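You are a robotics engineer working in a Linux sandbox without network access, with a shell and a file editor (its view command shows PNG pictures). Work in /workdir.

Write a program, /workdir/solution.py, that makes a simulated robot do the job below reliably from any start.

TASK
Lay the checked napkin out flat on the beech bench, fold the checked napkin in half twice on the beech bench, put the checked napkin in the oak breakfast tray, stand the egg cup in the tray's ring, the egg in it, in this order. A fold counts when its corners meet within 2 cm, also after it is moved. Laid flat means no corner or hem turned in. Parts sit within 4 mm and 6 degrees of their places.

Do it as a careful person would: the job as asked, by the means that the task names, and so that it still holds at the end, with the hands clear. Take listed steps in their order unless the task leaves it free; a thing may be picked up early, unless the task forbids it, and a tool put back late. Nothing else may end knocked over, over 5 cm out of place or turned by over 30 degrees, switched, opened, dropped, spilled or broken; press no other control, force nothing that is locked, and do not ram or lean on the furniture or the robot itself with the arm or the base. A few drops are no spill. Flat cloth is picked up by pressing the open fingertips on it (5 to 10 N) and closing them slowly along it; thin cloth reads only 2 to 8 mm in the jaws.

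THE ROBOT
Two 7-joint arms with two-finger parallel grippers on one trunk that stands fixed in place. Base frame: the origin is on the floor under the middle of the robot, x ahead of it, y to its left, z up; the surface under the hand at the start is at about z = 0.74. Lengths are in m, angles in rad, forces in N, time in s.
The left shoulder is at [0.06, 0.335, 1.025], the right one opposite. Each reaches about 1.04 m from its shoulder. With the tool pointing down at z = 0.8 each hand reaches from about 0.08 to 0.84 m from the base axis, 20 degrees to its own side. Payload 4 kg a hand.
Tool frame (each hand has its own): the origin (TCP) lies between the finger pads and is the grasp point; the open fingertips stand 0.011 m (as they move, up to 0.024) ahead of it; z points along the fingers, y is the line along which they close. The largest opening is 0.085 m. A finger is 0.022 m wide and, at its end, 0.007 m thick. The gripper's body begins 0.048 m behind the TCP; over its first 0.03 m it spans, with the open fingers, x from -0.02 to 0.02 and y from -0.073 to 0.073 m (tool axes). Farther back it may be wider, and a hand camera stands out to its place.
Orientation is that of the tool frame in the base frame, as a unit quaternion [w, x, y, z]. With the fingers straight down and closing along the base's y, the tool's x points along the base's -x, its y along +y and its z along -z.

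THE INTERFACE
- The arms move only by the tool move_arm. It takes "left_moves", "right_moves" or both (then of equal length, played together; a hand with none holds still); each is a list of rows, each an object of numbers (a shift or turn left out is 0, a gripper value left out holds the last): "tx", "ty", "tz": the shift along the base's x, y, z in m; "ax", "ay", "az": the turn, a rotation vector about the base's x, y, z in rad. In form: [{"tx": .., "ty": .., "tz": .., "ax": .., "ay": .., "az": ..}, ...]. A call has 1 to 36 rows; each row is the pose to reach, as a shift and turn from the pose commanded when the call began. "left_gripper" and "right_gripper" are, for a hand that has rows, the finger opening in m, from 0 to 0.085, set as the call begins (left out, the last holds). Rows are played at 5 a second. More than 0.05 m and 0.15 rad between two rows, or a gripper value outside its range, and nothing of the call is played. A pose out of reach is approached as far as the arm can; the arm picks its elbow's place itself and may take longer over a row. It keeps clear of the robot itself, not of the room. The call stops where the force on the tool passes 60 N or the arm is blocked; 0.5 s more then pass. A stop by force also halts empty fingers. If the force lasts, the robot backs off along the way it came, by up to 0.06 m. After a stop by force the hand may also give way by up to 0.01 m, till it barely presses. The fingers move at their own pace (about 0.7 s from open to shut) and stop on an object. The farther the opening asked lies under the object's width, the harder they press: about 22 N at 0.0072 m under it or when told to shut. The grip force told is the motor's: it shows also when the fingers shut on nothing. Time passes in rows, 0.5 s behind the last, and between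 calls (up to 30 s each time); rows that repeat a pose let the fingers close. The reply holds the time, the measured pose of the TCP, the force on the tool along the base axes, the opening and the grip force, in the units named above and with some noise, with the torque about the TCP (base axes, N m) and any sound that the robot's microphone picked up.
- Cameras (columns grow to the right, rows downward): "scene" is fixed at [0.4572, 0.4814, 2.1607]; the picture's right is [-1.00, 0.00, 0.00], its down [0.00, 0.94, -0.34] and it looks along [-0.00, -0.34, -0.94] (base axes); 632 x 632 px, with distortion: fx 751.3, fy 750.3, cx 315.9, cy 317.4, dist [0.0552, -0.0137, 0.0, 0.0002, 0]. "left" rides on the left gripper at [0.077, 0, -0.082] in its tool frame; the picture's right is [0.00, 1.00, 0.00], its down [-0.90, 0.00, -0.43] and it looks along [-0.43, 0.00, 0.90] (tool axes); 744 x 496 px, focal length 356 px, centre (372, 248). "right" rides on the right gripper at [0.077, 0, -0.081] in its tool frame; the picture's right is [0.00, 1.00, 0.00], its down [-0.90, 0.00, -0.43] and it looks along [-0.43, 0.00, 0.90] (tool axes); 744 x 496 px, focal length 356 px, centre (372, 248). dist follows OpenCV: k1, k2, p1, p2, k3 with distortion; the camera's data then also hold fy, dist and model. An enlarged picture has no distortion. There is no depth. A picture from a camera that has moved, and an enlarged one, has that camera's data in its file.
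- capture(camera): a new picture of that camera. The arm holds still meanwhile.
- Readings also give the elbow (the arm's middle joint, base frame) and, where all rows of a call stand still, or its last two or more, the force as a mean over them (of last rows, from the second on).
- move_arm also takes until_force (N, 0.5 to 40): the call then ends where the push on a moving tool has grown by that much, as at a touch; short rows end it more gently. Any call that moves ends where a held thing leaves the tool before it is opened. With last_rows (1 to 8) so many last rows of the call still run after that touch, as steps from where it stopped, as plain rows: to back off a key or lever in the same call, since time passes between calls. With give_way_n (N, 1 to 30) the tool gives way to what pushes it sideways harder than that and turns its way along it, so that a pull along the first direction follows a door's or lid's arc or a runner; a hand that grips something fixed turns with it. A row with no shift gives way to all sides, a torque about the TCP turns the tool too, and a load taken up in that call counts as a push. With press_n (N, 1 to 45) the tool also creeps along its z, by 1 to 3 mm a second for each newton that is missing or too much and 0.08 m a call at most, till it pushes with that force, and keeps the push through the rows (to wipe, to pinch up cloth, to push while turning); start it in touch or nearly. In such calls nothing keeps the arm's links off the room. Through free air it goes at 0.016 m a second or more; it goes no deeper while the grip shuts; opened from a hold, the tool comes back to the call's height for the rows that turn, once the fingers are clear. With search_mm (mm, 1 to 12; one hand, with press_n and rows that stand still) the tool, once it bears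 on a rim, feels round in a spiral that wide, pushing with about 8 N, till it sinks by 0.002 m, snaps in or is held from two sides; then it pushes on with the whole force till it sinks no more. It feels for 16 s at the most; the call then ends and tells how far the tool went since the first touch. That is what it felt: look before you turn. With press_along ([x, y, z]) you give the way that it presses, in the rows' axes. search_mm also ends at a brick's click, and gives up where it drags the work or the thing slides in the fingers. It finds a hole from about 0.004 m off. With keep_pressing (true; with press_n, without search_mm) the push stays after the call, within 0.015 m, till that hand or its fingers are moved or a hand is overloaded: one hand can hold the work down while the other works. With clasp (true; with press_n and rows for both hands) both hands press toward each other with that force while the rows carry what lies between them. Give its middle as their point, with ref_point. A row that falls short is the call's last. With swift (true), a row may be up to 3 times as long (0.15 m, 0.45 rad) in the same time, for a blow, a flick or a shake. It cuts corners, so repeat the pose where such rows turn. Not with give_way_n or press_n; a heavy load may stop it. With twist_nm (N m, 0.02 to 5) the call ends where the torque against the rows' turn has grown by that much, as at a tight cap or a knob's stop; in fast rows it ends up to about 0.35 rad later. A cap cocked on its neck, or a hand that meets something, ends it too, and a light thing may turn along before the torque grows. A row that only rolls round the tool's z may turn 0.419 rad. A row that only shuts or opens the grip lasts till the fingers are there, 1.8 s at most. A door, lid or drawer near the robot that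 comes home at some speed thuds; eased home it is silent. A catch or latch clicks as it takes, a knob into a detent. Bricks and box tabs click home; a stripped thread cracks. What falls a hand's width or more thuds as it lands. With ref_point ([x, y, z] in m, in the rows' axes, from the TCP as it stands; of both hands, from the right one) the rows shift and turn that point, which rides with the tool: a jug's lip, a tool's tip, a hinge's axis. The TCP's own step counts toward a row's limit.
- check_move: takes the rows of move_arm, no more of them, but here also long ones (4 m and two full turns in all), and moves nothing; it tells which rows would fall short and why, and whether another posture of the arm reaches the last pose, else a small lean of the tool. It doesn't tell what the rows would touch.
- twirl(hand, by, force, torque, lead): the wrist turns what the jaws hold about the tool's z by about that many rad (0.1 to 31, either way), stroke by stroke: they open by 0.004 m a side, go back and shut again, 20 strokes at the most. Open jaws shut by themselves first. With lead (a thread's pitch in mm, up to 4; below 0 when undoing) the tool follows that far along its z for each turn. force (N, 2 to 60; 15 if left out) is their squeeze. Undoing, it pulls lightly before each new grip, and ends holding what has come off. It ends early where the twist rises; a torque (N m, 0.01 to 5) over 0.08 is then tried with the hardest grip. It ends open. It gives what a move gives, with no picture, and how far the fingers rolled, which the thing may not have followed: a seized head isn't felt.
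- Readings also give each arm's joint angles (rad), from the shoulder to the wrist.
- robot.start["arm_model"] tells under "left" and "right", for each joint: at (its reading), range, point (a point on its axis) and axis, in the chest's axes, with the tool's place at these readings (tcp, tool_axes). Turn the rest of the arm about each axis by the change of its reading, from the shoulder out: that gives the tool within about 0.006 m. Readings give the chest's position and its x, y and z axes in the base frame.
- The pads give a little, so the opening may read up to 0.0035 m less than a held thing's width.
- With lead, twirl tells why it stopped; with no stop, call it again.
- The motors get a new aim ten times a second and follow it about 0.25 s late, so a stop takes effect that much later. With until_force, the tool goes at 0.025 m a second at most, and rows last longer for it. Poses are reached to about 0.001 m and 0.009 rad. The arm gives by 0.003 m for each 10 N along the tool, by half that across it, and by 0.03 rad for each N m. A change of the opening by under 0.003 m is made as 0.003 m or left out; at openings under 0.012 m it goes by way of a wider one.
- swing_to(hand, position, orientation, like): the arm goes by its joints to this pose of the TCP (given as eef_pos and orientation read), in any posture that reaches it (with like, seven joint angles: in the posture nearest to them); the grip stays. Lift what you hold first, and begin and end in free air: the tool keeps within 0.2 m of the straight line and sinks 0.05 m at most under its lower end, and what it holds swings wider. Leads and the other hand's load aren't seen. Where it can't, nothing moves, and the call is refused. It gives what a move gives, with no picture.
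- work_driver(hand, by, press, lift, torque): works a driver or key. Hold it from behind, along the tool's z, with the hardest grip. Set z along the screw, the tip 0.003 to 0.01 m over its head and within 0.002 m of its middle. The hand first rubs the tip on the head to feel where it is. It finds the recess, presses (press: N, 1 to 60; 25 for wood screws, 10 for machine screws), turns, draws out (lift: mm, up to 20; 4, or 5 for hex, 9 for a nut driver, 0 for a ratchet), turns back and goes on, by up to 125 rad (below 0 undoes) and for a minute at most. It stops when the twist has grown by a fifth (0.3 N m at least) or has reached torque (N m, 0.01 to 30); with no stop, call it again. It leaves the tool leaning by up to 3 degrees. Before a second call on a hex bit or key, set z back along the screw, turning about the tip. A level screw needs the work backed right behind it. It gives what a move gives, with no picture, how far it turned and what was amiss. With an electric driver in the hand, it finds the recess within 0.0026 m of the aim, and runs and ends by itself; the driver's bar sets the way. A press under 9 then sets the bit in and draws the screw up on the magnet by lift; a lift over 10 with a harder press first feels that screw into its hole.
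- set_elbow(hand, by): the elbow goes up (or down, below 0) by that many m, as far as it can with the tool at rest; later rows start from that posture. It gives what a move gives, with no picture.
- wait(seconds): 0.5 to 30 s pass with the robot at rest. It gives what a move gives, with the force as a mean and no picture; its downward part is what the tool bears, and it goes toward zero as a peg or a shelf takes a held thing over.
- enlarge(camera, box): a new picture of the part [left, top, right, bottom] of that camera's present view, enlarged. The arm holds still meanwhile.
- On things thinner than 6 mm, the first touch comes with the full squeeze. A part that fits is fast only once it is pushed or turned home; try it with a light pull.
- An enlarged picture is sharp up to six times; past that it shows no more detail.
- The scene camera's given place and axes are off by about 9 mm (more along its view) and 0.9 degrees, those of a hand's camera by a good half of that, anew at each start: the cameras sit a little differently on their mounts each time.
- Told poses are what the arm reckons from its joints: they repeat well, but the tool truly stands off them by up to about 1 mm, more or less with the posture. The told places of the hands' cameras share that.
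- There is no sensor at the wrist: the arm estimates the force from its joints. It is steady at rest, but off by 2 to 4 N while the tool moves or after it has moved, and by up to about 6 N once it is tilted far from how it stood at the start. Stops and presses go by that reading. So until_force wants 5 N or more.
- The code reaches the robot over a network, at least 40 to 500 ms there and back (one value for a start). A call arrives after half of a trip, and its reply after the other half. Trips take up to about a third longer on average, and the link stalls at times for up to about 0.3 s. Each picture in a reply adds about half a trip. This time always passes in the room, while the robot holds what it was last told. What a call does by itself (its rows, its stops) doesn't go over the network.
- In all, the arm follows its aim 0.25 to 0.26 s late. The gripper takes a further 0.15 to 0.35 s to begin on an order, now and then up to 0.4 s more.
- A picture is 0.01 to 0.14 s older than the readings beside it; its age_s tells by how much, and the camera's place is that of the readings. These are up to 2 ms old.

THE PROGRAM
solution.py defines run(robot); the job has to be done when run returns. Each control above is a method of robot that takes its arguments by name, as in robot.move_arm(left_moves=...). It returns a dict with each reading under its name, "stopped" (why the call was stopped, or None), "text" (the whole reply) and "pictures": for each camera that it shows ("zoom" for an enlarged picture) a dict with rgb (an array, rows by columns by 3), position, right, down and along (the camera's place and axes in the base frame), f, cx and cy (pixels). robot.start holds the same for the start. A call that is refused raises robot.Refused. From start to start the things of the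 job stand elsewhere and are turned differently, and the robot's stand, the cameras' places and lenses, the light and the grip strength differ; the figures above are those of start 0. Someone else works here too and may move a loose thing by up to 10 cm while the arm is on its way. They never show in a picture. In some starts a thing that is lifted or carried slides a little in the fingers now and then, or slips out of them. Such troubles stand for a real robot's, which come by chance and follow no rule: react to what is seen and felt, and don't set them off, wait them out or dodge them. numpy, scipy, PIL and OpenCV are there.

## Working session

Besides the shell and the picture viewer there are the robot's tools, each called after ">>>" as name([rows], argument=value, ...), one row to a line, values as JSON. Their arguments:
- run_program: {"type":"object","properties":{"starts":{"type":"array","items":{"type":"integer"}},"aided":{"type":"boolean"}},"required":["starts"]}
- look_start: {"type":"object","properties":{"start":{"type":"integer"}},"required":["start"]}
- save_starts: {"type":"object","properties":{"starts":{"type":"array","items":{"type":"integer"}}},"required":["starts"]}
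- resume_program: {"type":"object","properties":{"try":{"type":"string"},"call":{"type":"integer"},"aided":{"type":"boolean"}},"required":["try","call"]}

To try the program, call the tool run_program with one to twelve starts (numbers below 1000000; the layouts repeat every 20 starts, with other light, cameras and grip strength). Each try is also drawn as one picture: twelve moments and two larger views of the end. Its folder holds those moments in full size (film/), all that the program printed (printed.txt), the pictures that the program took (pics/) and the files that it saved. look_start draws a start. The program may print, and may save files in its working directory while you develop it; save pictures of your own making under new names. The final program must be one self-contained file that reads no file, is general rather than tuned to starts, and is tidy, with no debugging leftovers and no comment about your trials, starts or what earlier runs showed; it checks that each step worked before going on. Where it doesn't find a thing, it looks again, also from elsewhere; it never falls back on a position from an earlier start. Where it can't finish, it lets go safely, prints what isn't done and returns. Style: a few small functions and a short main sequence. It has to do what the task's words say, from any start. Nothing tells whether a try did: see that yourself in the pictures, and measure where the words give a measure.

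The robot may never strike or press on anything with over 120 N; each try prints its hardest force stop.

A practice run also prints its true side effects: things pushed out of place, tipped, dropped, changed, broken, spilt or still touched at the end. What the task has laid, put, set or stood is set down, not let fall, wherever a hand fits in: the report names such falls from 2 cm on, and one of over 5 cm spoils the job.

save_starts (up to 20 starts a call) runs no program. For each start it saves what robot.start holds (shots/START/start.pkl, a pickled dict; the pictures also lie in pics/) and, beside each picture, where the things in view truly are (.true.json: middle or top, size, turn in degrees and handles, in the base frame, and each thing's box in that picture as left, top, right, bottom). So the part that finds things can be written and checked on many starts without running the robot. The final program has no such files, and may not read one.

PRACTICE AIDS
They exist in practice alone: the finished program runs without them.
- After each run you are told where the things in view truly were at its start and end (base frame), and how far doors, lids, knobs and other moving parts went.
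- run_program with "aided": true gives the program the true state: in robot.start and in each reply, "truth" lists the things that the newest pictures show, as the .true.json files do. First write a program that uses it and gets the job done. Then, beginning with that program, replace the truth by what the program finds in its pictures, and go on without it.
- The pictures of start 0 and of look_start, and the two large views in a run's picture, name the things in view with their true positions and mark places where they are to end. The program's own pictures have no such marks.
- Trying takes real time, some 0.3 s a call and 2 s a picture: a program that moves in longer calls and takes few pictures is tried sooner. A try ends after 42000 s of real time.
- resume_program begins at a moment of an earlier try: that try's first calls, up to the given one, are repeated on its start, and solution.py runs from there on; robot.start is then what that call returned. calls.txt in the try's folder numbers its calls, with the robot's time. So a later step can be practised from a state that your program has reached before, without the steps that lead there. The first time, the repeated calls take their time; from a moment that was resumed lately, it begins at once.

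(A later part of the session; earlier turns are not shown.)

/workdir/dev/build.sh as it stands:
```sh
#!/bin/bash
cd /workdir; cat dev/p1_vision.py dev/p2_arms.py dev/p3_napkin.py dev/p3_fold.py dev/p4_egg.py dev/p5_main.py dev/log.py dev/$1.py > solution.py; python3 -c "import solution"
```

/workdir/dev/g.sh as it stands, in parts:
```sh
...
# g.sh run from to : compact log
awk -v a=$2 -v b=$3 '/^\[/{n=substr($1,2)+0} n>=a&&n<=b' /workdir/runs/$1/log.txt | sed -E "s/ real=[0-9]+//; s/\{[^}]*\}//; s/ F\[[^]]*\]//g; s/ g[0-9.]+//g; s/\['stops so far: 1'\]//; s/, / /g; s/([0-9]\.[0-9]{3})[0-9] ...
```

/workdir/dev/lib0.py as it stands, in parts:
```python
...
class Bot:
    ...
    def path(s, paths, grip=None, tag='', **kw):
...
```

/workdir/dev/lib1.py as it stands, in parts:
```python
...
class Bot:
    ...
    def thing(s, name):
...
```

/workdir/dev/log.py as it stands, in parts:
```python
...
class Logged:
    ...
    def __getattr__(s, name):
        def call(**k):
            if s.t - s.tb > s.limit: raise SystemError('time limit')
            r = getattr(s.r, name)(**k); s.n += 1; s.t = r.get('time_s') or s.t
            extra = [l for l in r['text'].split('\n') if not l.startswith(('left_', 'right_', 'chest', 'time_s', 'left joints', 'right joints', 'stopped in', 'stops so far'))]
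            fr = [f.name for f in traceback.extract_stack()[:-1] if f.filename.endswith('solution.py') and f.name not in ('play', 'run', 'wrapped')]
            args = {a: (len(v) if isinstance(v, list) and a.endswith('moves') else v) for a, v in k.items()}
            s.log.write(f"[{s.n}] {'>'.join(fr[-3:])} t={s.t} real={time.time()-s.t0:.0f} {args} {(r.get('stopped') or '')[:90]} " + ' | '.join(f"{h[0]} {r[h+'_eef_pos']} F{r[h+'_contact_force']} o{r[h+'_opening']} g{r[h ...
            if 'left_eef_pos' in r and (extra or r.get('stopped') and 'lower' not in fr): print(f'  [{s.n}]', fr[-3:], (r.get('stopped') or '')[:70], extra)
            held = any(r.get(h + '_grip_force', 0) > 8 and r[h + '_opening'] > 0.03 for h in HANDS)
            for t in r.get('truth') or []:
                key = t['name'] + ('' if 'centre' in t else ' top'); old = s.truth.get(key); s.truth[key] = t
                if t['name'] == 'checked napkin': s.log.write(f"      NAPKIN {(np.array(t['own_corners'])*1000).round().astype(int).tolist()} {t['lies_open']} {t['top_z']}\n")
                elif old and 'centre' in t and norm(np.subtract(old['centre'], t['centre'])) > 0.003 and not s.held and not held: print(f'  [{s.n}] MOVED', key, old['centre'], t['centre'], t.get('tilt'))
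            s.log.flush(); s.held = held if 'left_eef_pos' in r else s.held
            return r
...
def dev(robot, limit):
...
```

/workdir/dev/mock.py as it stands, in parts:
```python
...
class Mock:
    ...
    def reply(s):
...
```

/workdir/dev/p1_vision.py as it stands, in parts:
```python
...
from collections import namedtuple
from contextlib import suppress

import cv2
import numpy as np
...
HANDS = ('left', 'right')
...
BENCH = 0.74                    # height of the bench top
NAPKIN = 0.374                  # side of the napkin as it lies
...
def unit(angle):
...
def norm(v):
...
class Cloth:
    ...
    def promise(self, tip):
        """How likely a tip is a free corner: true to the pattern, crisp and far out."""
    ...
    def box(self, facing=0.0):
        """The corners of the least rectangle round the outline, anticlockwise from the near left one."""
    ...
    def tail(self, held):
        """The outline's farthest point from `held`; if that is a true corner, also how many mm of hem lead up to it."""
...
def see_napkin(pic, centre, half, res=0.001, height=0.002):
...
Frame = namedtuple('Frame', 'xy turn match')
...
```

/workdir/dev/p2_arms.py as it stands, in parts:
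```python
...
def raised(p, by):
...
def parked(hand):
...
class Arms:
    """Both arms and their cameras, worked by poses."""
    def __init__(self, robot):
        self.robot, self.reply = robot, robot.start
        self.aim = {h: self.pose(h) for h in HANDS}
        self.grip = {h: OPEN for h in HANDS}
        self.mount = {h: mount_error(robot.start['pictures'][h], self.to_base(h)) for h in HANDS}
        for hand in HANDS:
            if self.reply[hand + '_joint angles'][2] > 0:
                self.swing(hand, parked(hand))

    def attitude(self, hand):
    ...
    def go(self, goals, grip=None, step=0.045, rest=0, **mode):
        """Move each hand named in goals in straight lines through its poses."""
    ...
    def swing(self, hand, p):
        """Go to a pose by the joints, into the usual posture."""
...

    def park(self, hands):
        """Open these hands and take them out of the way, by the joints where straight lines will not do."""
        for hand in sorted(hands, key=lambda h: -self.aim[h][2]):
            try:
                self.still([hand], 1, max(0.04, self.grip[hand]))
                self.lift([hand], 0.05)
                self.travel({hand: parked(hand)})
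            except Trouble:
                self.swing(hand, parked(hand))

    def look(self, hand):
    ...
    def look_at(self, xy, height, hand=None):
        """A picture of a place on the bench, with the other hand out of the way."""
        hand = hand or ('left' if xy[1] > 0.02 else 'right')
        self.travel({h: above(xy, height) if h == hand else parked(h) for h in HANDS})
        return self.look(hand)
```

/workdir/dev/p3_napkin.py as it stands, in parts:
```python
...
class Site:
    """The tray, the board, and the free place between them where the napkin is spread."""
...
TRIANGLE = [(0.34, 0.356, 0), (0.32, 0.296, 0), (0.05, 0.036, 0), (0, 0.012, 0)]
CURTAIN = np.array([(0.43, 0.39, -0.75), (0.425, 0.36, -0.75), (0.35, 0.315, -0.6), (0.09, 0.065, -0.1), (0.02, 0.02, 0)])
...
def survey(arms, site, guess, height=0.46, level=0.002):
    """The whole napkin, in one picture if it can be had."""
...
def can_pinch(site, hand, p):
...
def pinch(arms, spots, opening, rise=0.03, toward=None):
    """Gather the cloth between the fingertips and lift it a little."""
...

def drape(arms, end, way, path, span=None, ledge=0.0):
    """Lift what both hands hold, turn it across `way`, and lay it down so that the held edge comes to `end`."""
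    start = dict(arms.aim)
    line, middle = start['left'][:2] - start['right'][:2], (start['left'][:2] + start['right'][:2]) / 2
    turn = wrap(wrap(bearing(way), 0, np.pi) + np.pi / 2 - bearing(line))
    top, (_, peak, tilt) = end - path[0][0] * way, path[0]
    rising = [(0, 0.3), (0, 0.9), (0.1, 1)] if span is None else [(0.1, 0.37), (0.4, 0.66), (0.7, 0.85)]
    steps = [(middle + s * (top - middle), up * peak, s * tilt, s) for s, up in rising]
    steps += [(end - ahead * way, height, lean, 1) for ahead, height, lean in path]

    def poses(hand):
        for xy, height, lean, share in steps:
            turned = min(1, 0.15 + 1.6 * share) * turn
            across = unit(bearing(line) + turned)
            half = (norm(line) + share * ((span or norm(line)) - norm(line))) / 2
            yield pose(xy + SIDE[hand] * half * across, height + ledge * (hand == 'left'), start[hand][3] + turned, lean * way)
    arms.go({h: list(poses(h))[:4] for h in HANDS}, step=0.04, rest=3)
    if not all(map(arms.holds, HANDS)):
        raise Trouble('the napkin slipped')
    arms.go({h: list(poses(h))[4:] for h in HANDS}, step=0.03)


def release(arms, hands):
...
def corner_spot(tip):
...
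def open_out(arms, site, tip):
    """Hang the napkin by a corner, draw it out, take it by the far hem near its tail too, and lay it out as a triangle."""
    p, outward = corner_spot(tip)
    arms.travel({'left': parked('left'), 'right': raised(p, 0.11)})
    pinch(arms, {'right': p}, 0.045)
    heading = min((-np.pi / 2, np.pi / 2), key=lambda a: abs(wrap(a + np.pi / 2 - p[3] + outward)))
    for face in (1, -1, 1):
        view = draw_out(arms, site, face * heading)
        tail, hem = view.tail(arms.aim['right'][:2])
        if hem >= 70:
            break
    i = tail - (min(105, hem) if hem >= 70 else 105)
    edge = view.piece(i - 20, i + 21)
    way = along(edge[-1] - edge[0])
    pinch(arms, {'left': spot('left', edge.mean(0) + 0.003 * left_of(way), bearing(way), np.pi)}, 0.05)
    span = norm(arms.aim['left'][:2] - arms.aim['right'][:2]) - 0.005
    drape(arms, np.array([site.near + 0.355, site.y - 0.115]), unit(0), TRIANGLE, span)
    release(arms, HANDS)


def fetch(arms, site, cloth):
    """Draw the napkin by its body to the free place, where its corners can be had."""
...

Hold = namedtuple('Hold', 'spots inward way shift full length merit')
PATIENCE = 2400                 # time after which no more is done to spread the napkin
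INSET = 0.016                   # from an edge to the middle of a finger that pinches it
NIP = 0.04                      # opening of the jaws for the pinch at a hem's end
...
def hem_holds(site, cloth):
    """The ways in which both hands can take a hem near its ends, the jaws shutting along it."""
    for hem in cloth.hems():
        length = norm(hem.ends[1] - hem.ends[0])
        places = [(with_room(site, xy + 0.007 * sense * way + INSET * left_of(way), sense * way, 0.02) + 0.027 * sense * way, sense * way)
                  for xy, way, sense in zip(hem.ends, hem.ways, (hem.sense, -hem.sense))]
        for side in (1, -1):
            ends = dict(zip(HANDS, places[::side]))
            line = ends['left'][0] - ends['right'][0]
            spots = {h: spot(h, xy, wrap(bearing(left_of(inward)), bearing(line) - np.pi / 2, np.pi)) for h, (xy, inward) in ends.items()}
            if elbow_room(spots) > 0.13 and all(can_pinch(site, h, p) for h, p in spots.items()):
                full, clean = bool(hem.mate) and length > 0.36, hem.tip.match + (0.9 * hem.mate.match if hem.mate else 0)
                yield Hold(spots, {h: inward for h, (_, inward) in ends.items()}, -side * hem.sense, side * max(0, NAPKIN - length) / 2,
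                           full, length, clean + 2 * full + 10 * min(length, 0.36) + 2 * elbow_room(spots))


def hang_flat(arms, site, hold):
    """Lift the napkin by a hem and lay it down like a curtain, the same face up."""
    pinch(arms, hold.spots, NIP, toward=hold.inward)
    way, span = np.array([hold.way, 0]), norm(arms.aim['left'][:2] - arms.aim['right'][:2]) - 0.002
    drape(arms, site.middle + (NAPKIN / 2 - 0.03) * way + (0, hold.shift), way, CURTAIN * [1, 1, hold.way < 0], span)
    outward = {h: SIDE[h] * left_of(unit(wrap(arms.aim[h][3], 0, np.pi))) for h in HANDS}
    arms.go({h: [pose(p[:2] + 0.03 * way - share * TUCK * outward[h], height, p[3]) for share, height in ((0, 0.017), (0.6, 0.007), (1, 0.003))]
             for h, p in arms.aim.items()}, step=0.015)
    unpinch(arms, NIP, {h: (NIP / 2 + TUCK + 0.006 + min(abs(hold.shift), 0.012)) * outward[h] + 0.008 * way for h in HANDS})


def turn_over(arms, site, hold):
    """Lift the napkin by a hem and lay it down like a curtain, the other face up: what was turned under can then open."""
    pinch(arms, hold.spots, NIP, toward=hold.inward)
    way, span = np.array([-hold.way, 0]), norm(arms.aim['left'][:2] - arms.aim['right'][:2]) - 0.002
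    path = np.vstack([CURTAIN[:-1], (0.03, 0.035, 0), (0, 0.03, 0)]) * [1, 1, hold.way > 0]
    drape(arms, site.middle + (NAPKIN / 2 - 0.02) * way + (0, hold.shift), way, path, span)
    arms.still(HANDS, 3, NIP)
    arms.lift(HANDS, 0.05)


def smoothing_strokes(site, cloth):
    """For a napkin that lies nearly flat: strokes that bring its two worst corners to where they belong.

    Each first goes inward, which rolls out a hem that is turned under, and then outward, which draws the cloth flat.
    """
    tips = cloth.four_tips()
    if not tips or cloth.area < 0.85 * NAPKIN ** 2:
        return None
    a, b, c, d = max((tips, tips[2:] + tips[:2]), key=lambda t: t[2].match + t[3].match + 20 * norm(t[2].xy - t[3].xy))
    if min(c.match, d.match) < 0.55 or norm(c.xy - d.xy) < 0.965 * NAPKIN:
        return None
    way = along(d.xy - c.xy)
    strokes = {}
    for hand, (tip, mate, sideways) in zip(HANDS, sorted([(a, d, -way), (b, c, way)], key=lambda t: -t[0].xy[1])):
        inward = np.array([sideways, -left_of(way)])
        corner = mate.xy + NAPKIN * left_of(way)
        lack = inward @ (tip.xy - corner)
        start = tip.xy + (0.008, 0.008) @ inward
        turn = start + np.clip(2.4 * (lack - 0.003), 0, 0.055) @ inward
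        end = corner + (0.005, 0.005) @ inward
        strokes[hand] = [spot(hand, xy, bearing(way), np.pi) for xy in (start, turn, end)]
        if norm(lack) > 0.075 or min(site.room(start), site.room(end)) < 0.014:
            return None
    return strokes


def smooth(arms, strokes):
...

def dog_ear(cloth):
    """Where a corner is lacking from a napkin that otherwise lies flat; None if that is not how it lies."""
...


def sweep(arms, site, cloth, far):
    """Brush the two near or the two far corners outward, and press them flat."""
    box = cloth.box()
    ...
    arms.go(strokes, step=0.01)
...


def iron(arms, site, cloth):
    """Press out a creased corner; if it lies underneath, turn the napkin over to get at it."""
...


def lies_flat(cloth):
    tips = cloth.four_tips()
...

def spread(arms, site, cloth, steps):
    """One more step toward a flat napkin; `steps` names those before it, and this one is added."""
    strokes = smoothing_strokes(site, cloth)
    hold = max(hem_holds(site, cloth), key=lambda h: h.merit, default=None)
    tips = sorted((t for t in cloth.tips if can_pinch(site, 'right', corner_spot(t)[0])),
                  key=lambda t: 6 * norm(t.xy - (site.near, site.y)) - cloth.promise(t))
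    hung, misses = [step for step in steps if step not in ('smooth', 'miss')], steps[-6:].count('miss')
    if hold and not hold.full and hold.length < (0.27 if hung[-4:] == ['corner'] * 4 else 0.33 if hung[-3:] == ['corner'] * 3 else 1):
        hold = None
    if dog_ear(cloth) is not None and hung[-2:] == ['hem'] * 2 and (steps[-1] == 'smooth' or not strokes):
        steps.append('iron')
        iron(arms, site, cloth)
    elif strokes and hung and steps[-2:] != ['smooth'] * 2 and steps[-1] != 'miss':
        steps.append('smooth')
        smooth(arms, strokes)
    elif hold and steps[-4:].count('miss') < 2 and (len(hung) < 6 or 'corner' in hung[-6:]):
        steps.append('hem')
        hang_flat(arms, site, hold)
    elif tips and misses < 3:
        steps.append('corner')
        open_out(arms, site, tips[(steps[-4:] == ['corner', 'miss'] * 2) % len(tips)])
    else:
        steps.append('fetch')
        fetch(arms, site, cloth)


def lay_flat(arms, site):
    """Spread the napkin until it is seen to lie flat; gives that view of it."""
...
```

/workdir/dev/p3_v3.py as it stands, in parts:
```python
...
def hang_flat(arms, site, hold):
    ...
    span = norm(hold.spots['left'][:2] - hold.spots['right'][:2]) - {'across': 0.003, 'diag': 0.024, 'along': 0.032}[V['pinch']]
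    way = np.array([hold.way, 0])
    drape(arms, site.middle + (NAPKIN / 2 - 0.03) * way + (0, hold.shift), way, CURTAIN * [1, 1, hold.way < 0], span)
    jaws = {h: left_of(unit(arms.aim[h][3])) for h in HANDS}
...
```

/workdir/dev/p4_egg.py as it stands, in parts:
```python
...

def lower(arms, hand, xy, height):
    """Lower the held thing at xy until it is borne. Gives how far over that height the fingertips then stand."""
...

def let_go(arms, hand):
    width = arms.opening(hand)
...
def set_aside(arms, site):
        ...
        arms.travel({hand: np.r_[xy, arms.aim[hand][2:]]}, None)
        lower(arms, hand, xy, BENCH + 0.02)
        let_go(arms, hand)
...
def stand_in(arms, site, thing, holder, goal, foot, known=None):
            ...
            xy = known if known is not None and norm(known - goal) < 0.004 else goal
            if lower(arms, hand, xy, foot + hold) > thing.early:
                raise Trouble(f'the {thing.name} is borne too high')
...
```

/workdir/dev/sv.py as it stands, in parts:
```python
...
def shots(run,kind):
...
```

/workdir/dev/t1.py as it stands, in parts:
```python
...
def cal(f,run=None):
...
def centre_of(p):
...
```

View /workdir/runs/219_start147/film.png

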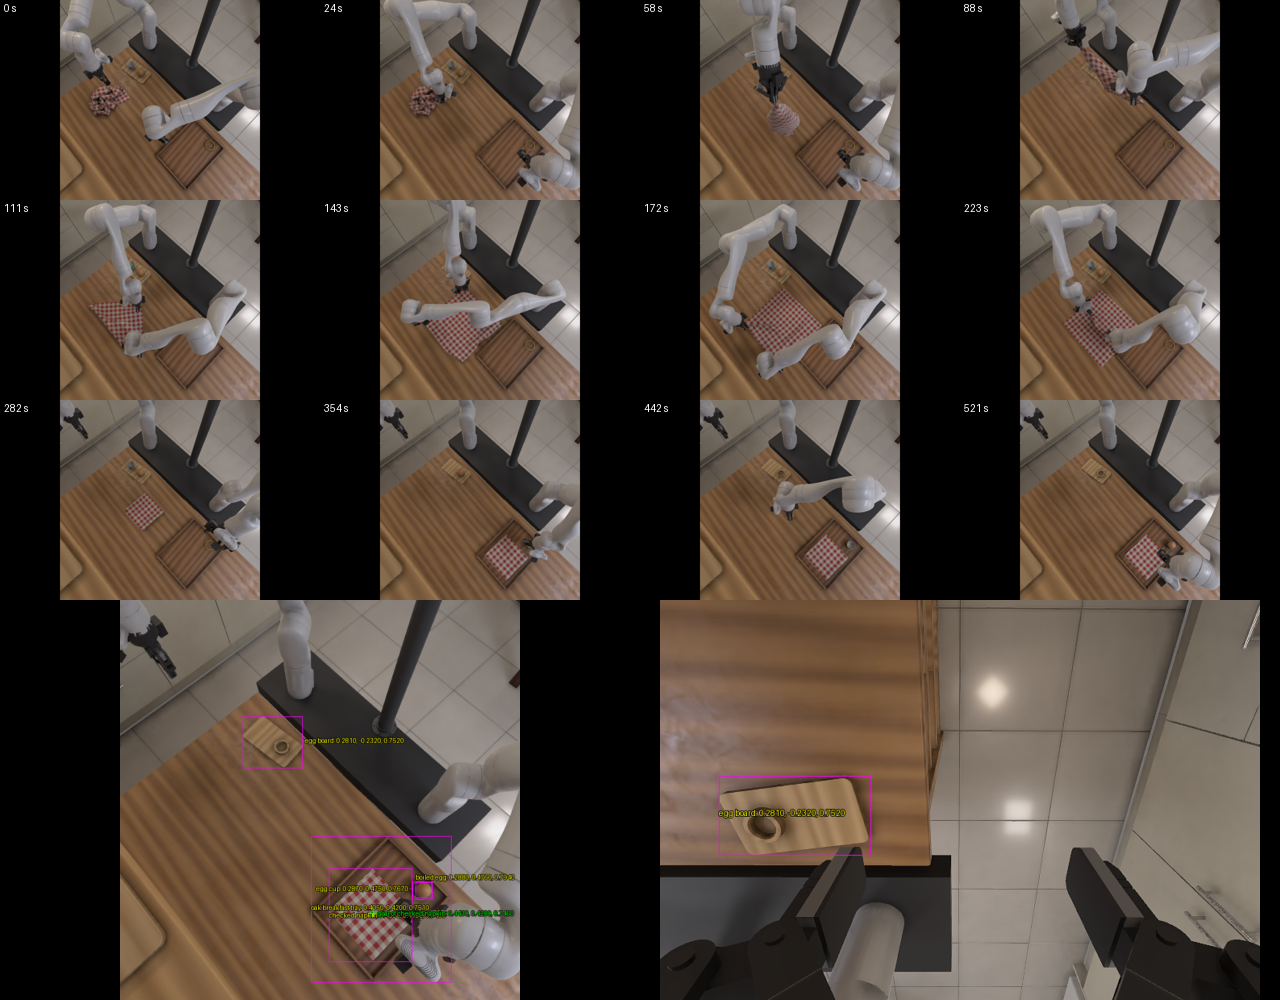

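```bash
cd /workdir; cp dev/p3_napkin.py dev/p3_v8.py; python3 - <<'E'
import re
def sub(f,a,b):
    s=open(f).read(); assert s.count(a)==1,(f,a,s.count(a)); open(f,'w').write(s.replace(a,b))
def cut(f,a,b,new=''):
    s=open(f).read(); i=s.index(a); j=s.index(b,i); open(f,'w').write(s[:i]+new+s[j:])
N='dev/p3_napkin.py'
cut(N,'def turn_over','def smoothing_strokes')
cut(N,'def iron','def lies_flat','''def turn_over(arms, site, hold):
    """Lay the napkin down with its other face up, and brush out the two free corners, which may have been turned under."""
    pinch(arms, hold.spots, NIP, toward=hold.inward)
    way = np.array([-hold.way, 0])
    drape(arms, site.middle + (NAPKIN / 2 - 0.06) * way + (0, hold.shift), way, CURTAIN * [1, 1, hold.way > 0], span(arms) - 0.002)
    release(arms, HANDS)
    cloth = survey(arms, site, site.middle)
    if dog_ears(cloth)[hold.way > 0]:
        sweep(arms, site, cloth, hold.way > 0)


''')
cut(N,'def dog_ear','def sweep','''def dog_ears(cloth):
    """Whether a near corner, and whether a far corner, is lacking from a napkin that otherwise fills its box."""
    gaps = np.array([norm(cloth.edge - xy).min() for xy in cloth.box()])
    return [0.009 < gap < 0.04 for gap in gaps.reshape(2, 2).max(1)]


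''')
sub(N,'''    way, span = np.array([hold.way, 0]), norm(arms.aim['left'][:2] - arms.aim['right'][:2]) - 0.002
    drape(arms, site.middle + (NAPKIN / 2 - 0.03) * way + (0, hold.shift), way, CURTAIN * [1, 1, hold.way < 0], span)''','''    way = np.array([hold.way, 0])
    drape(arms, site.middle + (NAPKIN / 2 - 0.03) * way + (0, hold.shift), way, CURTAIN * [1, 1, hold.way < 0], span(arms) - 0.002)''')
sub(N,'''    span = norm(arms.aim['left'][:2] - arms.aim['right'][:2]) - 0.005
    drape(arms, np.array([site.near + 0.355, site.y - 0.115]), unit(0), TRIANGLE, span)''','''    drape(arms, np.array([site.near + 0.355, site.y - 0.115]), unit(0), TRIANGLE, span(arms) - 0.005)''')
s=open(N).read()
s=s.replace(', span(arms) - 0.002)',', slack=0.002)').replace(', span(arms) - 0.005)',', slack=0.005)')
s=s.replace('def drape(arms, end, way, path, span=None, ledge=0.0):','def drape(arms, end, way, path, slack=0.0, ledge=0.0):')
s=s.replace("rising = [(0, 0.3), (0, 0.9), (0.1, 1)] if span is None else [(0.1, 0.37), (0.4, 0.66), (0.7, 0.85)]","rising = [(0.1, 0.37), (0.4, 0.66), (0.7, 0.85)] if slack else [(0, 0.3), (0, 0.9), (0.1, 1)]")
s=s.replace("half = (norm(line) + share * ((span or norm(line)) - norm(line))) / 2","half = (norm(line) - share * slack) / 2")
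s=s.replace("'spots inward way shift full length merit'","'spots inward way shift length merit'").replace("                           full, length, clean","                           length, clean")
open(N,'w').write(s)
cut(N,'def spread(','def lay_flat','''def spread(arms, site, cloth, steps):
    """One more step toward a flat napkin; `steps` names those before it, and this one is added."""
    hung = [step for step in steps if step in ('corner', 'fetch', 'hem', 'turn')]
    hems, corners = (len(list(takewhile(kinds.__contains__, hung[::-1]))) for kinds in (('hem', 'turn'), ('corner',)))
    touches = list(takewhile(('smooth', 'sweep', 'miss').__contains__, steps[::-1]))
    strokes, ears = smoothing_strokes(site, cloth), dog_ears(cloth)
    hold = max((h for h in hem_holds(site, cloth) if h.length > LEAST_HEM[min(corners, 4)]), key=lambda h: h.merit, default=None)
    tips = sorted((t for t in cloth.tips if can_pinch(site, 'right', corner_spot(t)[0])),
                  key=lambda t: 6 * norm(t.xy - (site.near, site.y)) - cloth.promise(t))
    if hems > 3 and any(ears) and cloth.area > 0.96 * NAPKIN ** 2 and 'sweep' not in touches and (touches or not strokes):
        steps.append('sweep')
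        sweep(arms, site, cloth, ears[1])
    elif hung and strokes and touches.count('smooth') < 2 and 'miss' not in touches:
        steps.append('smooth')
        smooth(arms, strokes)
    elif hold and hems < 8 and steps[-4:].count('miss') < 2:
        steps.append('turn' if hems % 3 == 2 else 'hem')
        (turn_over if hems % 3 == 2 else hang_flat)(arms, site, hold)
    elif tips and steps[-6:].count('miss') < 3:
        steps.append('corner')
        open_out(arms, site, tips[(steps[-5:-1] == ['corner', 'miss'] * 2) % len(tips)])
    else:
        steps.append('fetch')
        fetch(arms, site, cloth)


''')
sub(N,"INSET = 0.016 ","LEAST_HEM = (0.35, 0.345, 0.335, 0.32, 0.27)    # hem worth taking, after so many hangings by a corner\nINSET = 0.016 ")
sub('dev/p1_vision.py','from contextlib import suppress\n','from contextlib import suppress\nfrom itertools import takewhile\n')
A='dev/p2_arms.py'
sub(A,'''        for hand in HANDS:
            if self.reply[hand + '_joint angles'][2] > 0:
                self.swing(hand, parked(hand))
''','''        self.unwind()
''')
sub(A,'''    def park(self, hands):''','''    def unwind(self):
        """With the hands in free air, park each arm whose upper joints have wound away from the usual posture."""
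        for hand in HANDS:
            if not -1.9 < self.reply[hand + '_joint angles'][2] < 0 or abs(self.reply[hand + '_joint angles'][0]) > 1.6:
                self.swing(hand, parked(hand))

    def park(self, hands):''')
sub(A,'''        return self.look(hand)
''','''        pic = self.look(hand)
        self.unwind()
        return pic
''')
G='dev/p4_egg.py'
cut(G,'def lower(','def let_go','''def lower(arms, hand, xy, height, early):
    """Lower the held thing at xy until it is borne; tells whether the fingertips came within `early` of that height."""
    low = np.r_[xy, height, arms.aim[hand][3:]]
    arms.go({hand: [np.r_[xy, arms.aim[hand][2:]], raised(low, 0.028)]}, step=0.02, rest=2)
    for force in (5, 6, 8):
        arms.go({hand: raised(low, -0.01)}, step=0.003, until_force=force)
        if arms.aim[hand][2] < height + early:
            return True
    return False


''')
sub(G,'lower(arms, hand, xy, BENCH + 0.02)','lower(arms, hand, xy, BENCH + 0.02, 0.012)')
sub(G,'if lower(arms, hand, xy, foot + hold) > thing.early:','if not lower(arms, hand, xy, foot + hold, thing.early):')
sub('dev/log.py',"q7 {r[h+'_joint angles'][6]}","q{np.round(r[h+'_joint angles'], 1).tolist()}")
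sub('dev/log.py',"            held = any(","            if name == 'swing_to': print('~' + k['hand'][0], end=' ')\n            held = any(")
sub('dev/g.sh',"s/ g[0-9.]+//g;","s/ g[0-9.]+//g; s/ q\\[[^]]*\\]//g;")
E
cat > dev/x54.py <<'E'

def run(robot):
    dev(robot, 420); g = globals(); f = g['draw_out']
    def draw_out(arms, *a):
        v = f(arms, *a); print('T', v.tail(arms.aim['right'][:2])[1], end=' '); return v
    g['draw_out'] = draw_out
    try: arms = Arms(R); lay_flat(arms, Site(arms)); print('FLAT')
    except SystemError as e: print('END', e)
E
dev/build.sh x54; cat dev/mock.py | head -40; python3 - <<'E'
import sys; sys.path.insert(0,'/workdir/dev'); sys.path.insert(0,'/workdir')
from sv import *
import solution as S
it=iter([S.Frame(np.array([0.506,0.321]),0,1),S.Frame(np.array([0.404,-0.341]),0,1)]); S.locate=lambda *a: next(it); site=S.Site(None)
for n in ('sweep','smooth','turn_over','hang_flat','open_out','fetch'): setattr(S,n,lambda *a: None)
for f,n,K in shots('224_start160','survey'):
    p=cal(f); c=S.see_napkin(p,centre_of(p),0.36); st=[]
    for k in range(12): S.spread(None,site,c,st)
    print(n,st,S.dog_ears(c))
E
```

```text
import sys, pickle, json, numpy as np, cv2, os, time
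from scipy.spatial.transform import Rotation as Rot
sys.path.insert(0,'/workdir'); import solution as S
class Mock:
    class Refused(Exception): pass
    def __init__(s,k):
        s.start=pickle.load(open(f'/workdir/shots/{k}/start.pkl','rb')); s.T={t['name']+('' if 'centre' in t else ' top'):t for t in json.load(open(f'/workdir/shots/{k}/pics/000_scene.true.json'))['things']}
        s.bx,s.by,_=s.T['beech bench top']['top']; s.t=0.0
        s.p={h:np.array(s.start[h+'_eef_pos']) for h in S.HANDS}; s.R={h:Rot.from_quat(np.roll(s.start[h+'_orientation'],-1)) for h in S.HANDS}
        s.g={h:0.085 for h in S.HANDS}; s.held={h:False for h in S.HANDS}
        s.head={h:(-np.pi if s.start[h+'_joint angles'][6]*S.SIDE[h]>0 else np.pi) for h in S.HANDS}
        s.state=0; s.set(np.array([s.bx-0.13,s.by-0.42]),-np.pi/2,[(0,0),(0.12,0),(0.16,0.2),(0,0.15)]); s.n=0
    def set(s,o,a,poly): s.o,s.a,s.poly=np.array(o),a,np.array(poly,float)
    def reply(s):
        r={'time_s':round(s.t,1),'stopped':None,'text':'time_s'}
        for h in S.HANDS:
            z=s.R[h].apply([0,0,1]); w=s.p[h]-0.31*z; el=(w+S.shoulder(h))/2+[0,0,0.2]
            r.update({h+'_eef_pos':s.p[h].round(4).tolist(),h+'_orientation':np.roll(s.R[h].as_quat(),1).tolist(),h+'_elbow':el.tolist(),h+'_opening':0.003 if s.held[h] else s.g[h],h+'_grip_force':0,h+'_contact_force':[0,0,0],
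                      h+'_joint angles':[0,0,-0.5,0,0,0,round(float(S.SIDE[h]*(S.bearing(w-el)-s.head[h])),2)]})
        return r
    def swing_to(s,hand,position,orientation,like):
        s.p[hand]=np.array(position); s.R[hand]=Rot.from_quat(np.roll(orientation,-1)); s.head[hand]=0; s.t+=12; return s.reply()
    def move_arm(s,**k):
        was=dict(s.held)
        for h in S.HANDS:
            if h+'_moves' not in k: continue
            rows=np.array([[0]*6]+[[r[a] for a in ('tx','ty','tz','ax','ay','az')] for r in k[h+'_moves']]); assert len(rows)<=37
            assert np.linalg.norm(np.diff(rows[:,:3],axis=0),axis=1).max()<=0.05,'long row'
            Rs=Rot.from_rotvec(rows[:,3:]); d=(Rs[1:]*Rs[:-1].inv()); assert d.magnitude().max()<=0.15,'long turn'
            if h+'_gripper' in k:
                g=k[h+'_gripper']; s.held[h]=g==0 and (s.held[h] or s.p[h][2]<0.785 and s.g[h]>0); s.g[h]=g
            for row,R in zip(rows,Rs):
                w=s.p[h]+row[:3]-0.31*(R*s.R[h]).apply([0,0,1]); dist=np.linalg.norm(w-S.shoulder(h))
                if not 0.22<dist<0.73: print('!! reach',h,(s.p[h]+row[:3]).round(3),round(dist,3))
            s.p[h]=s.p[h]+rows[-1,:3]; s.R[h]=Rs[-1]*s.R[h]; s.head[h]+=d.as_rotvec()[:,2].sum(); n=len(rows)
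            if 'press_n' in k: s.p[h][2]=0.764
            q7=s.reply()[h+'_joint angles'][6]
            if abs(q7)>2.8: print('!! q7',h,q7)
        s.t+=0.2*n+0.4+(4 if 'press_n' in k and 0 in (k.get('left_gripper'),k.get('right_gripper')) else 0); m=(s.p['left']+s.p['right'])[:2]/2
        if s.state==0 and s.held['right'] and s.p['right'][2]>1.2: s.state=1
5 ['hem', 'hem', 'turn', 'hem', 'hem', 'turn', 'hem', 'hem', 'corner', 'hem', 'hem', 'turn'] [np.True_, np.False_]
18 ['hem', 'hem', 'turn', 'hem', 'hem', 'turn', 'hem', 'hem', 'corner', 'hem', 'hem', 'turn'] [np.False_, np.True_]
31 ['corner', 'corner', 'corner', 'hem', 'corner', 'corner', 'corner', 'hem', 'corner', 'corner', 'corner', 'hem'] [np.False_, np.True_]
44 ['corner', 'corner', 'corner', 'hem', 'corner', 'corner', 'corner', 'hem', 'corner', 'corner', 'corner', 'hem'] [np.True_, np.False_]
```

>>> run_program(starts=[180,182,184,186,192,197], aided=true)

```text
start 180: the program ran to its end; ended at 421 s after 145 calls; force stops 0; side effects: napkin is still touched; picture: runs/225_start180/film.png
truly, at the start (base frame, m): checked napkin middle [0.657, -0.38, 0.758], its own corners [[0.707, -0.352, 0.74], [0.75, -0.432, 0.742], [0.629, -0.442, 0.74], [0.566, -0.248, 0.741]], 27% lying open; beech bench top [0.685, 0.14, 0.74], turned -90.0 degrees; oak breakfast tray top [0.543, 0.32, 0.746], turned -90.0 degrees; egg cup middle [0.405, -0.386, 0.771], turned 0.0 degrees; boiled egg middle [0.405, -0.296, 0.777], turned 0.0 degrees; egg board middle [0.405, -0.341, 0.752], turned 0.0 degrees; oak breakfast tray middle [0.505, 0.32, 0.751], turned -90.0 degrees
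truly, at the end (base frame, m): checked napkin middle [0.517, -0.032, 0.743], its own corners [[0.685, -0.233, 0.741], [0.672, 0.109, 0.745], [0.332, 0.162, 0.74], [0.353, -0.207, 0.74]], 93% lying open; beech bench top [0.685, 0.14, 0.74], turned -90.0 degrees; oak breakfast tray top [0.543, 0.32, 0.746], turned -90.0 degrees; egg cup middle [0.405, -0.386, 0.771], turned 0.0 degrees; boiled egg middle [0.405, -0.296, 0.777], turned 0.0 degrees; egg board middle [0.405, -0.341, 0.752], turned 0.0 degrees; oak breakfast tray middle [0.505, 0.32, 0.751], turned -90.0 degrees
~l [7] t=14 seen 0.28 T 0 T 0 T 0    corner
[45] t=135 seen 0.43 T 0 T 0 T 121    corner
[84] t=257 seen 0.52 T 0 T 130    corner
[116] t=351 seen 0.59    hem
[132] t=388 seen 0.95 | 0.93 [346 343 340 362] 0.764    hem
END time limit

start 182: the program ran to its end; ended at 422 s after 159 calls; force stops 0; side effects: napkin is still touched; picture: runs/225_start182/film.png
truly, at the start (base frame, m): checked napkin middle [0.558, -0.334, 0.759], its own corners [[0.585, -0.296, 0.741], [0.645, -0.387, 0.741], [0.528, -0.406, 0.741], [0.434, -0.224, 0.741]], 27% lying open; beech bench top [0.585, 0.19, 0.74], turned -90.0 degrees; oak breakfast tray top [0.443, 0.37, 0.746], turned -90.0 degrees; egg cup middle [0.307, -0.345, 0.771], turned 163.0 degrees; boiled egg middle [0.314, -0.263, 0.777], turned 2.0 degrees; egg board middle [0.315, -0.308, 0.752], turned 2.0 degrees; oak breakfast tray middle [0.405, 0.37, 0.751], turned -90.0 degrees
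truly, at the end (base frame, m): checked napkin middle [0.487, 0.034, 0.741], its own corners [[0.658, 0.219, 0.74], [0.316, 0.177, 0.741], [0.315, -0.169, 0.741], [0.685, -0.121, 0.741]], 96% lying open; beech bench top [0.585, 0.19, 0.74], turned -90.0 degrees; oak breakfast tray top [0.443, 0.37, 0.746], turned -90.0 degrees; egg cup middle [0.307, -0.345, 0.771], turned 163.0 degrees; boiled egg middle [0.314, -0.263, 0.777], turned 2.0 degrees; oak breakfast tray middle [0.405, 0.37, 0.751], turned -90.0 degrees; egg board middle [0.315, -0.308, 0.752], turned 2.0 degrees
[6] t=13 seen 0.27 T 0 T 0 T 0    corner
[44] t=132 seen 0.48    hem
[60] t=171 seen 0.91 m0.14 [376 315 374 356] h-0.24 | 0.9 [373 355 355 317] 0.767    smooth
[67] t=190 seen 0.99 m0.48 [370 367 378 365] h0.65 | 0.99 [369 355 357 362] 0.751    smooth
[74] t=208 seen 0.99 m0.45 [369 370 371 364] h0.53 | 0.98 [367 355 353 368] 0.751    hem
[90] t=245 seen 0.99 m0.37 [376 364 374 362] h0.94 | 0.98 [373 354 353 359] 0.752    smooth
[97] t=263 seen 1.00 m0.54 [371 371 377 366] h0.93 | 1.0 [370 357 359 368] 0.75    smooth
[104] t=279 seen 1.00 m0.52 [373 371 375 366] h0.87 | 0.99 [371 357 357 369] 0.75 ~r [118] t=315 seen 0.83    turn
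[125] t=336 seen 0.85    hem
[141] t=374 seen 1.00 m0.06 [384 371 373 340] h0.24 | 0.99 [371 342 349 373] 0.747    smooth
[148] t=391 seen 0.99 | 0.98 [373 344 344 372] 0.749    sweep
[155] t=412 seen 0.99 | 0.98 [372 344 346 372] 0.748    hem
END time limit

start 184: the program ran to its end; ended at 411 s after 140 calls; force stops 0; side effects: none; picture: runs/225_start184/film.png
truly, at the start (base frame, m): checked napkin middle [0.65, -0.148, 0.761], its own corners [[0.682, -0.119, 0.741], [0.749, -0.199, 0.747], [0.635, -0.222, 0.764], [0.526, -0.049, 0.743]], 21% lying open; beech bench top [0.685, 0.29, 0.74], turned -90.0 degrees; oak breakfast tray top [0.543, 0.47, 0.746], turned -90.0 degrees; egg cup middle [0.408, -0.234, 0.771], turned -5.0 degrees; boiled egg middle [0.366, -0.156, 0.777], turned -52.0 degrees; egg board middle [0.411, -0.189, 0.752], turned -5.0 degrees; oak breakfast tray middle [0.505, 0.47, 0.751], turned -90.0 degrees
truly, at the end (base frame, m): checked napkin middle [0.499, 0.106, 0.741], its own corners [[0.312, 0.287, 0.741], [0.672, 0.289, 0.744], [0.689, -0.08, 0.748], [0.319, -0.083, 0.741]], 97% lying open; beech bench top [0.685, 0.29, 0.74], turned -90.0 degrees; oak breakfast tray top [0.543, 0.47, 0.746], turned -90.0 degrees; egg cup middle [0.408, -0.234, 0.771], turned -5.0 degrees; boiled egg middle [0.366, -0.156, 0.777], turned -52.0 degrees; egg board middle [0.411, -0.189, 0.752], turned -5.0 degrees
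~r [7] t=15 seen 0.21 T 0 T 130    corner
[39] t=114 seen 0.45 T 0 T 0 T 120    corner
spreading the napkin: a pinch took no cloth
[79] t=233 seen 0.41 T 0 T 0 T 0    corner
[117] t=353 seen 0.75    hem
[133] t=392 seen 0.97 m0.71 [375 357 370 365] h0.42 | 0.95 [370 358 365 356] 0.754    smooth
[140] t=410 seen 0.99 m0.78 [376 370 374 365] h0.84 | 0.97 [370 360 369 370] 0.75 FLAT

start 186: the program ran to its end; ended at 426 s after 162 calls; force stops 0; side effects: napkin is still touched; picture: runs/225_start186/film.png
truly, at the start (base frame, m): checked napkin middle [0.569, -0.204, 0.758], its own corners [[0.611, -0.163, 0.741], [0.642, -0.275, 0.743], [0.555, -0.325, 0.741], [0.473, -0.061, 0.741]], 26% lying open; beech bench top [0.585, 0.24, 0.74], turned -90.0 degrees; oak breakfast tray top [0.443, 0.42, 0.746], turned -90.0 degrees; egg cup middle [0.315, -0.285, 0.771], turned 0.0 degrees; boiled egg middle [0.315, -0.195, 0.777], turned 0.0 degrees; egg board middle [0.315, -0.24, 0.752], turned 0.0 degrees; oak breakfast tray middle [0.405, 0.42, 0.751], turned -90.0 degrees
truly, at the end (base frame, m): checked napkin middle [0.784, 0.073, 0.977], its own corners [[0.832, 0.218, 1.132], [0.817, -0.079, 1.123], [0.796, -0.097, 0.801], [0.784, 0.247, 0.808]], 20% lying open; beech bench top [0.585, 0.24, 0.74], turned -90.0 degrees; oak breakfast tray top [0.443, 0.42, 0.746], turned -90.0 degrees; egg cup middle [0.315, -0.285, 0.771], turned 0.0 degrees; boiled egg middle [0.315, -0.195, 0.777], turned 0.0 degrees
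[6] t=12 seen 0.26 T 0 T 0 T 0    corner
[44] t=123 seen 0.51 T 0 T 130    corner
[76] t=210 seen 0.48 T 0 T 128    corner
[108] t=300 seen 0.63    hem
[124] t=335 seen 0.97 m0.40 [376 356 361 364] h0.72 | 0.96 [372 361 358 351] 0.752    smooth
[131] t=352 seen 0.99 m0.56 [374 359 367 371] h0.88 | 0.97 [369 361 370 360] 0.748    smooth
[138] t=369 seen 0.98 m0.63 [369 362 367 372] h0.83 | 0.98 [368 360 368 364] 0.748    hem
[154] t=405 seen 0.95 m0.53 [359 346 360 373] h0.86 | 0.94 [362 362 363 347] 0.755    turn
END time limit

start 192: the program ran to its end; ended at 195 s after 67 calls; force stops 0; side effects: none; picture: runs/225_start192/film.png
truly, at the start (base frame, m): checked napkin middle [0.633, -0.38, 0.761], its own corners [[0.654, -0.327, 0.74], [0.739, -0.393, 0.741], [0.658, -0.468, 0.747], [0.494, -0.309, 0.741]], 23% lying open; beech bench top [0.635, 0.14, 0.74], turned -90.0 degrees; oak breakfast tray top [0.493, 0.32, 0.746], turned -90.0 degrees; egg cup middle [0.331, -0.393, 0.771], turned 78.0 degrees; boiled egg middle [0.352, -0.294, 0.777], turned 6.0 degrees; egg board middle [0.357, -0.338, 0.752], turned 6.0 degrees; oak breakfast tray middle [0.455, 0.32, 0.751], turned -90.0 degrees
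truly, at the end (base frame, m): checked napkin middle [0.502, -0.023, 0.741], its own corners [[0.311, 0.157, 0.741], [0.674, 0.168, 0.747], [0.695, -0.206, 0.741], [0.318, -0.215, 0.741]], 99% lying open; beech bench top [0.635, 0.14, 0.74], turned -90.0 degrees; oak breakfast tray top [0.493, 0.32, 0.746], turned -90.0 degrees; egg cup middle [0.331, -0.393, 0.771], turned 78.0 degrees; boiled egg middle [0.352, -0.294, 0.777], turned 6.0 degrees; oak breakfast tray middle [0.455, 0.32, 0.751], turned -90.0 degrees
[6] t=13 seen 0.23 T 0 T 0 T 0    corner
[44] t=136 seen 0.46    hem
[60] t=177 seen 0.99 m0.49 [375 373 363 373] h0.75 | 0.98 [373 358 360 375] 0.754    smooth
[67] t=194 seen 1.00 m0.92 [375 376 377 370] h0.90 | 0.99 [372 363 375 377] 0.749 FLAT

start 197: the program ran to its end; ended at 421 s after 153 calls; force stops 0; side effects: napkin is still touched; picture: runs/225_start197/film.png
truly, at the start (base frame, m): checked napkin middle [0.702, -0.287, 0.762], its own corners [[0.747, -0.261, 0.741], [0.788, -0.345, 0.765], [0.657, -0.343, 0.747], [0.614, -0.151, 0.741]], 21% lying open; beech bench top [0.685, 0.19, 0.74], turned -90.0 degrees; oak breakfast tray top [0.543, 0.37, 0.746], turned -90.0 degrees; egg cup middle [0.381, -0.349, 0.771], turned -11.0 degrees; boiled egg middle [0.398, -0.261, 0.777], turned -11.0 degrees; egg board middle [0.389, -0.305, 0.752], turned -11.0 degrees; oak breakfast tray middle [0.505, 0.37, 0.751], turned -90.0 degrees
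truly, at the end (base frame, m): checked napkin middle [0.603, 0.127, 1.041], its own corners [[0.576, 0.084, 0.808], [0.622, 0.15, 0.984], [0.61, 0.11, 1.228], [0.669, 0.134, 0.951]], 9% lying open; beech bench top [0.685, 0.19, 0.74], turned -90.0 degrees; oak breakfast tray top [0.543, 0.37, 0.746], turned -90.0 degrees; egg cup middle [0.381, -0.349, 0.771], turned -11.0 degrees; boiled egg middle [0.398, -0.261, 0.777], turned -11.0 degrees; oak breakfast tray middle [0.505, 0.37, 0.751], turned -90.0 degrees
[6] t=13 seen 0.21 T 0 T 130    corner
[38] t=107 seen 0.62 T 0 T 0 T 0    corner
[76] t=222 seen 0.56    hem
[92] t=261 seen 0.90 | 0.89 [325 348 330 353] 0.762    hem
[108] t=300 seen 0.99 | 0.98 [348 350 354 356] 0.758 [121] t=334 seen 0.85    turn
[128] t=352 seen 0.86 | 0.86 [314 349 252 332] 0.766    hem
spreading the napkin: a pinch took no cloth
[143] t=388 seen 0.83    corner
END time limit
```

```bash
cd /workdir; N=1,99 SZ=250 python3 dev/sv.py 6 0.27 'survey' 225_start182 225_start186 225_start197 225_start180
```

```text
(no output)
```

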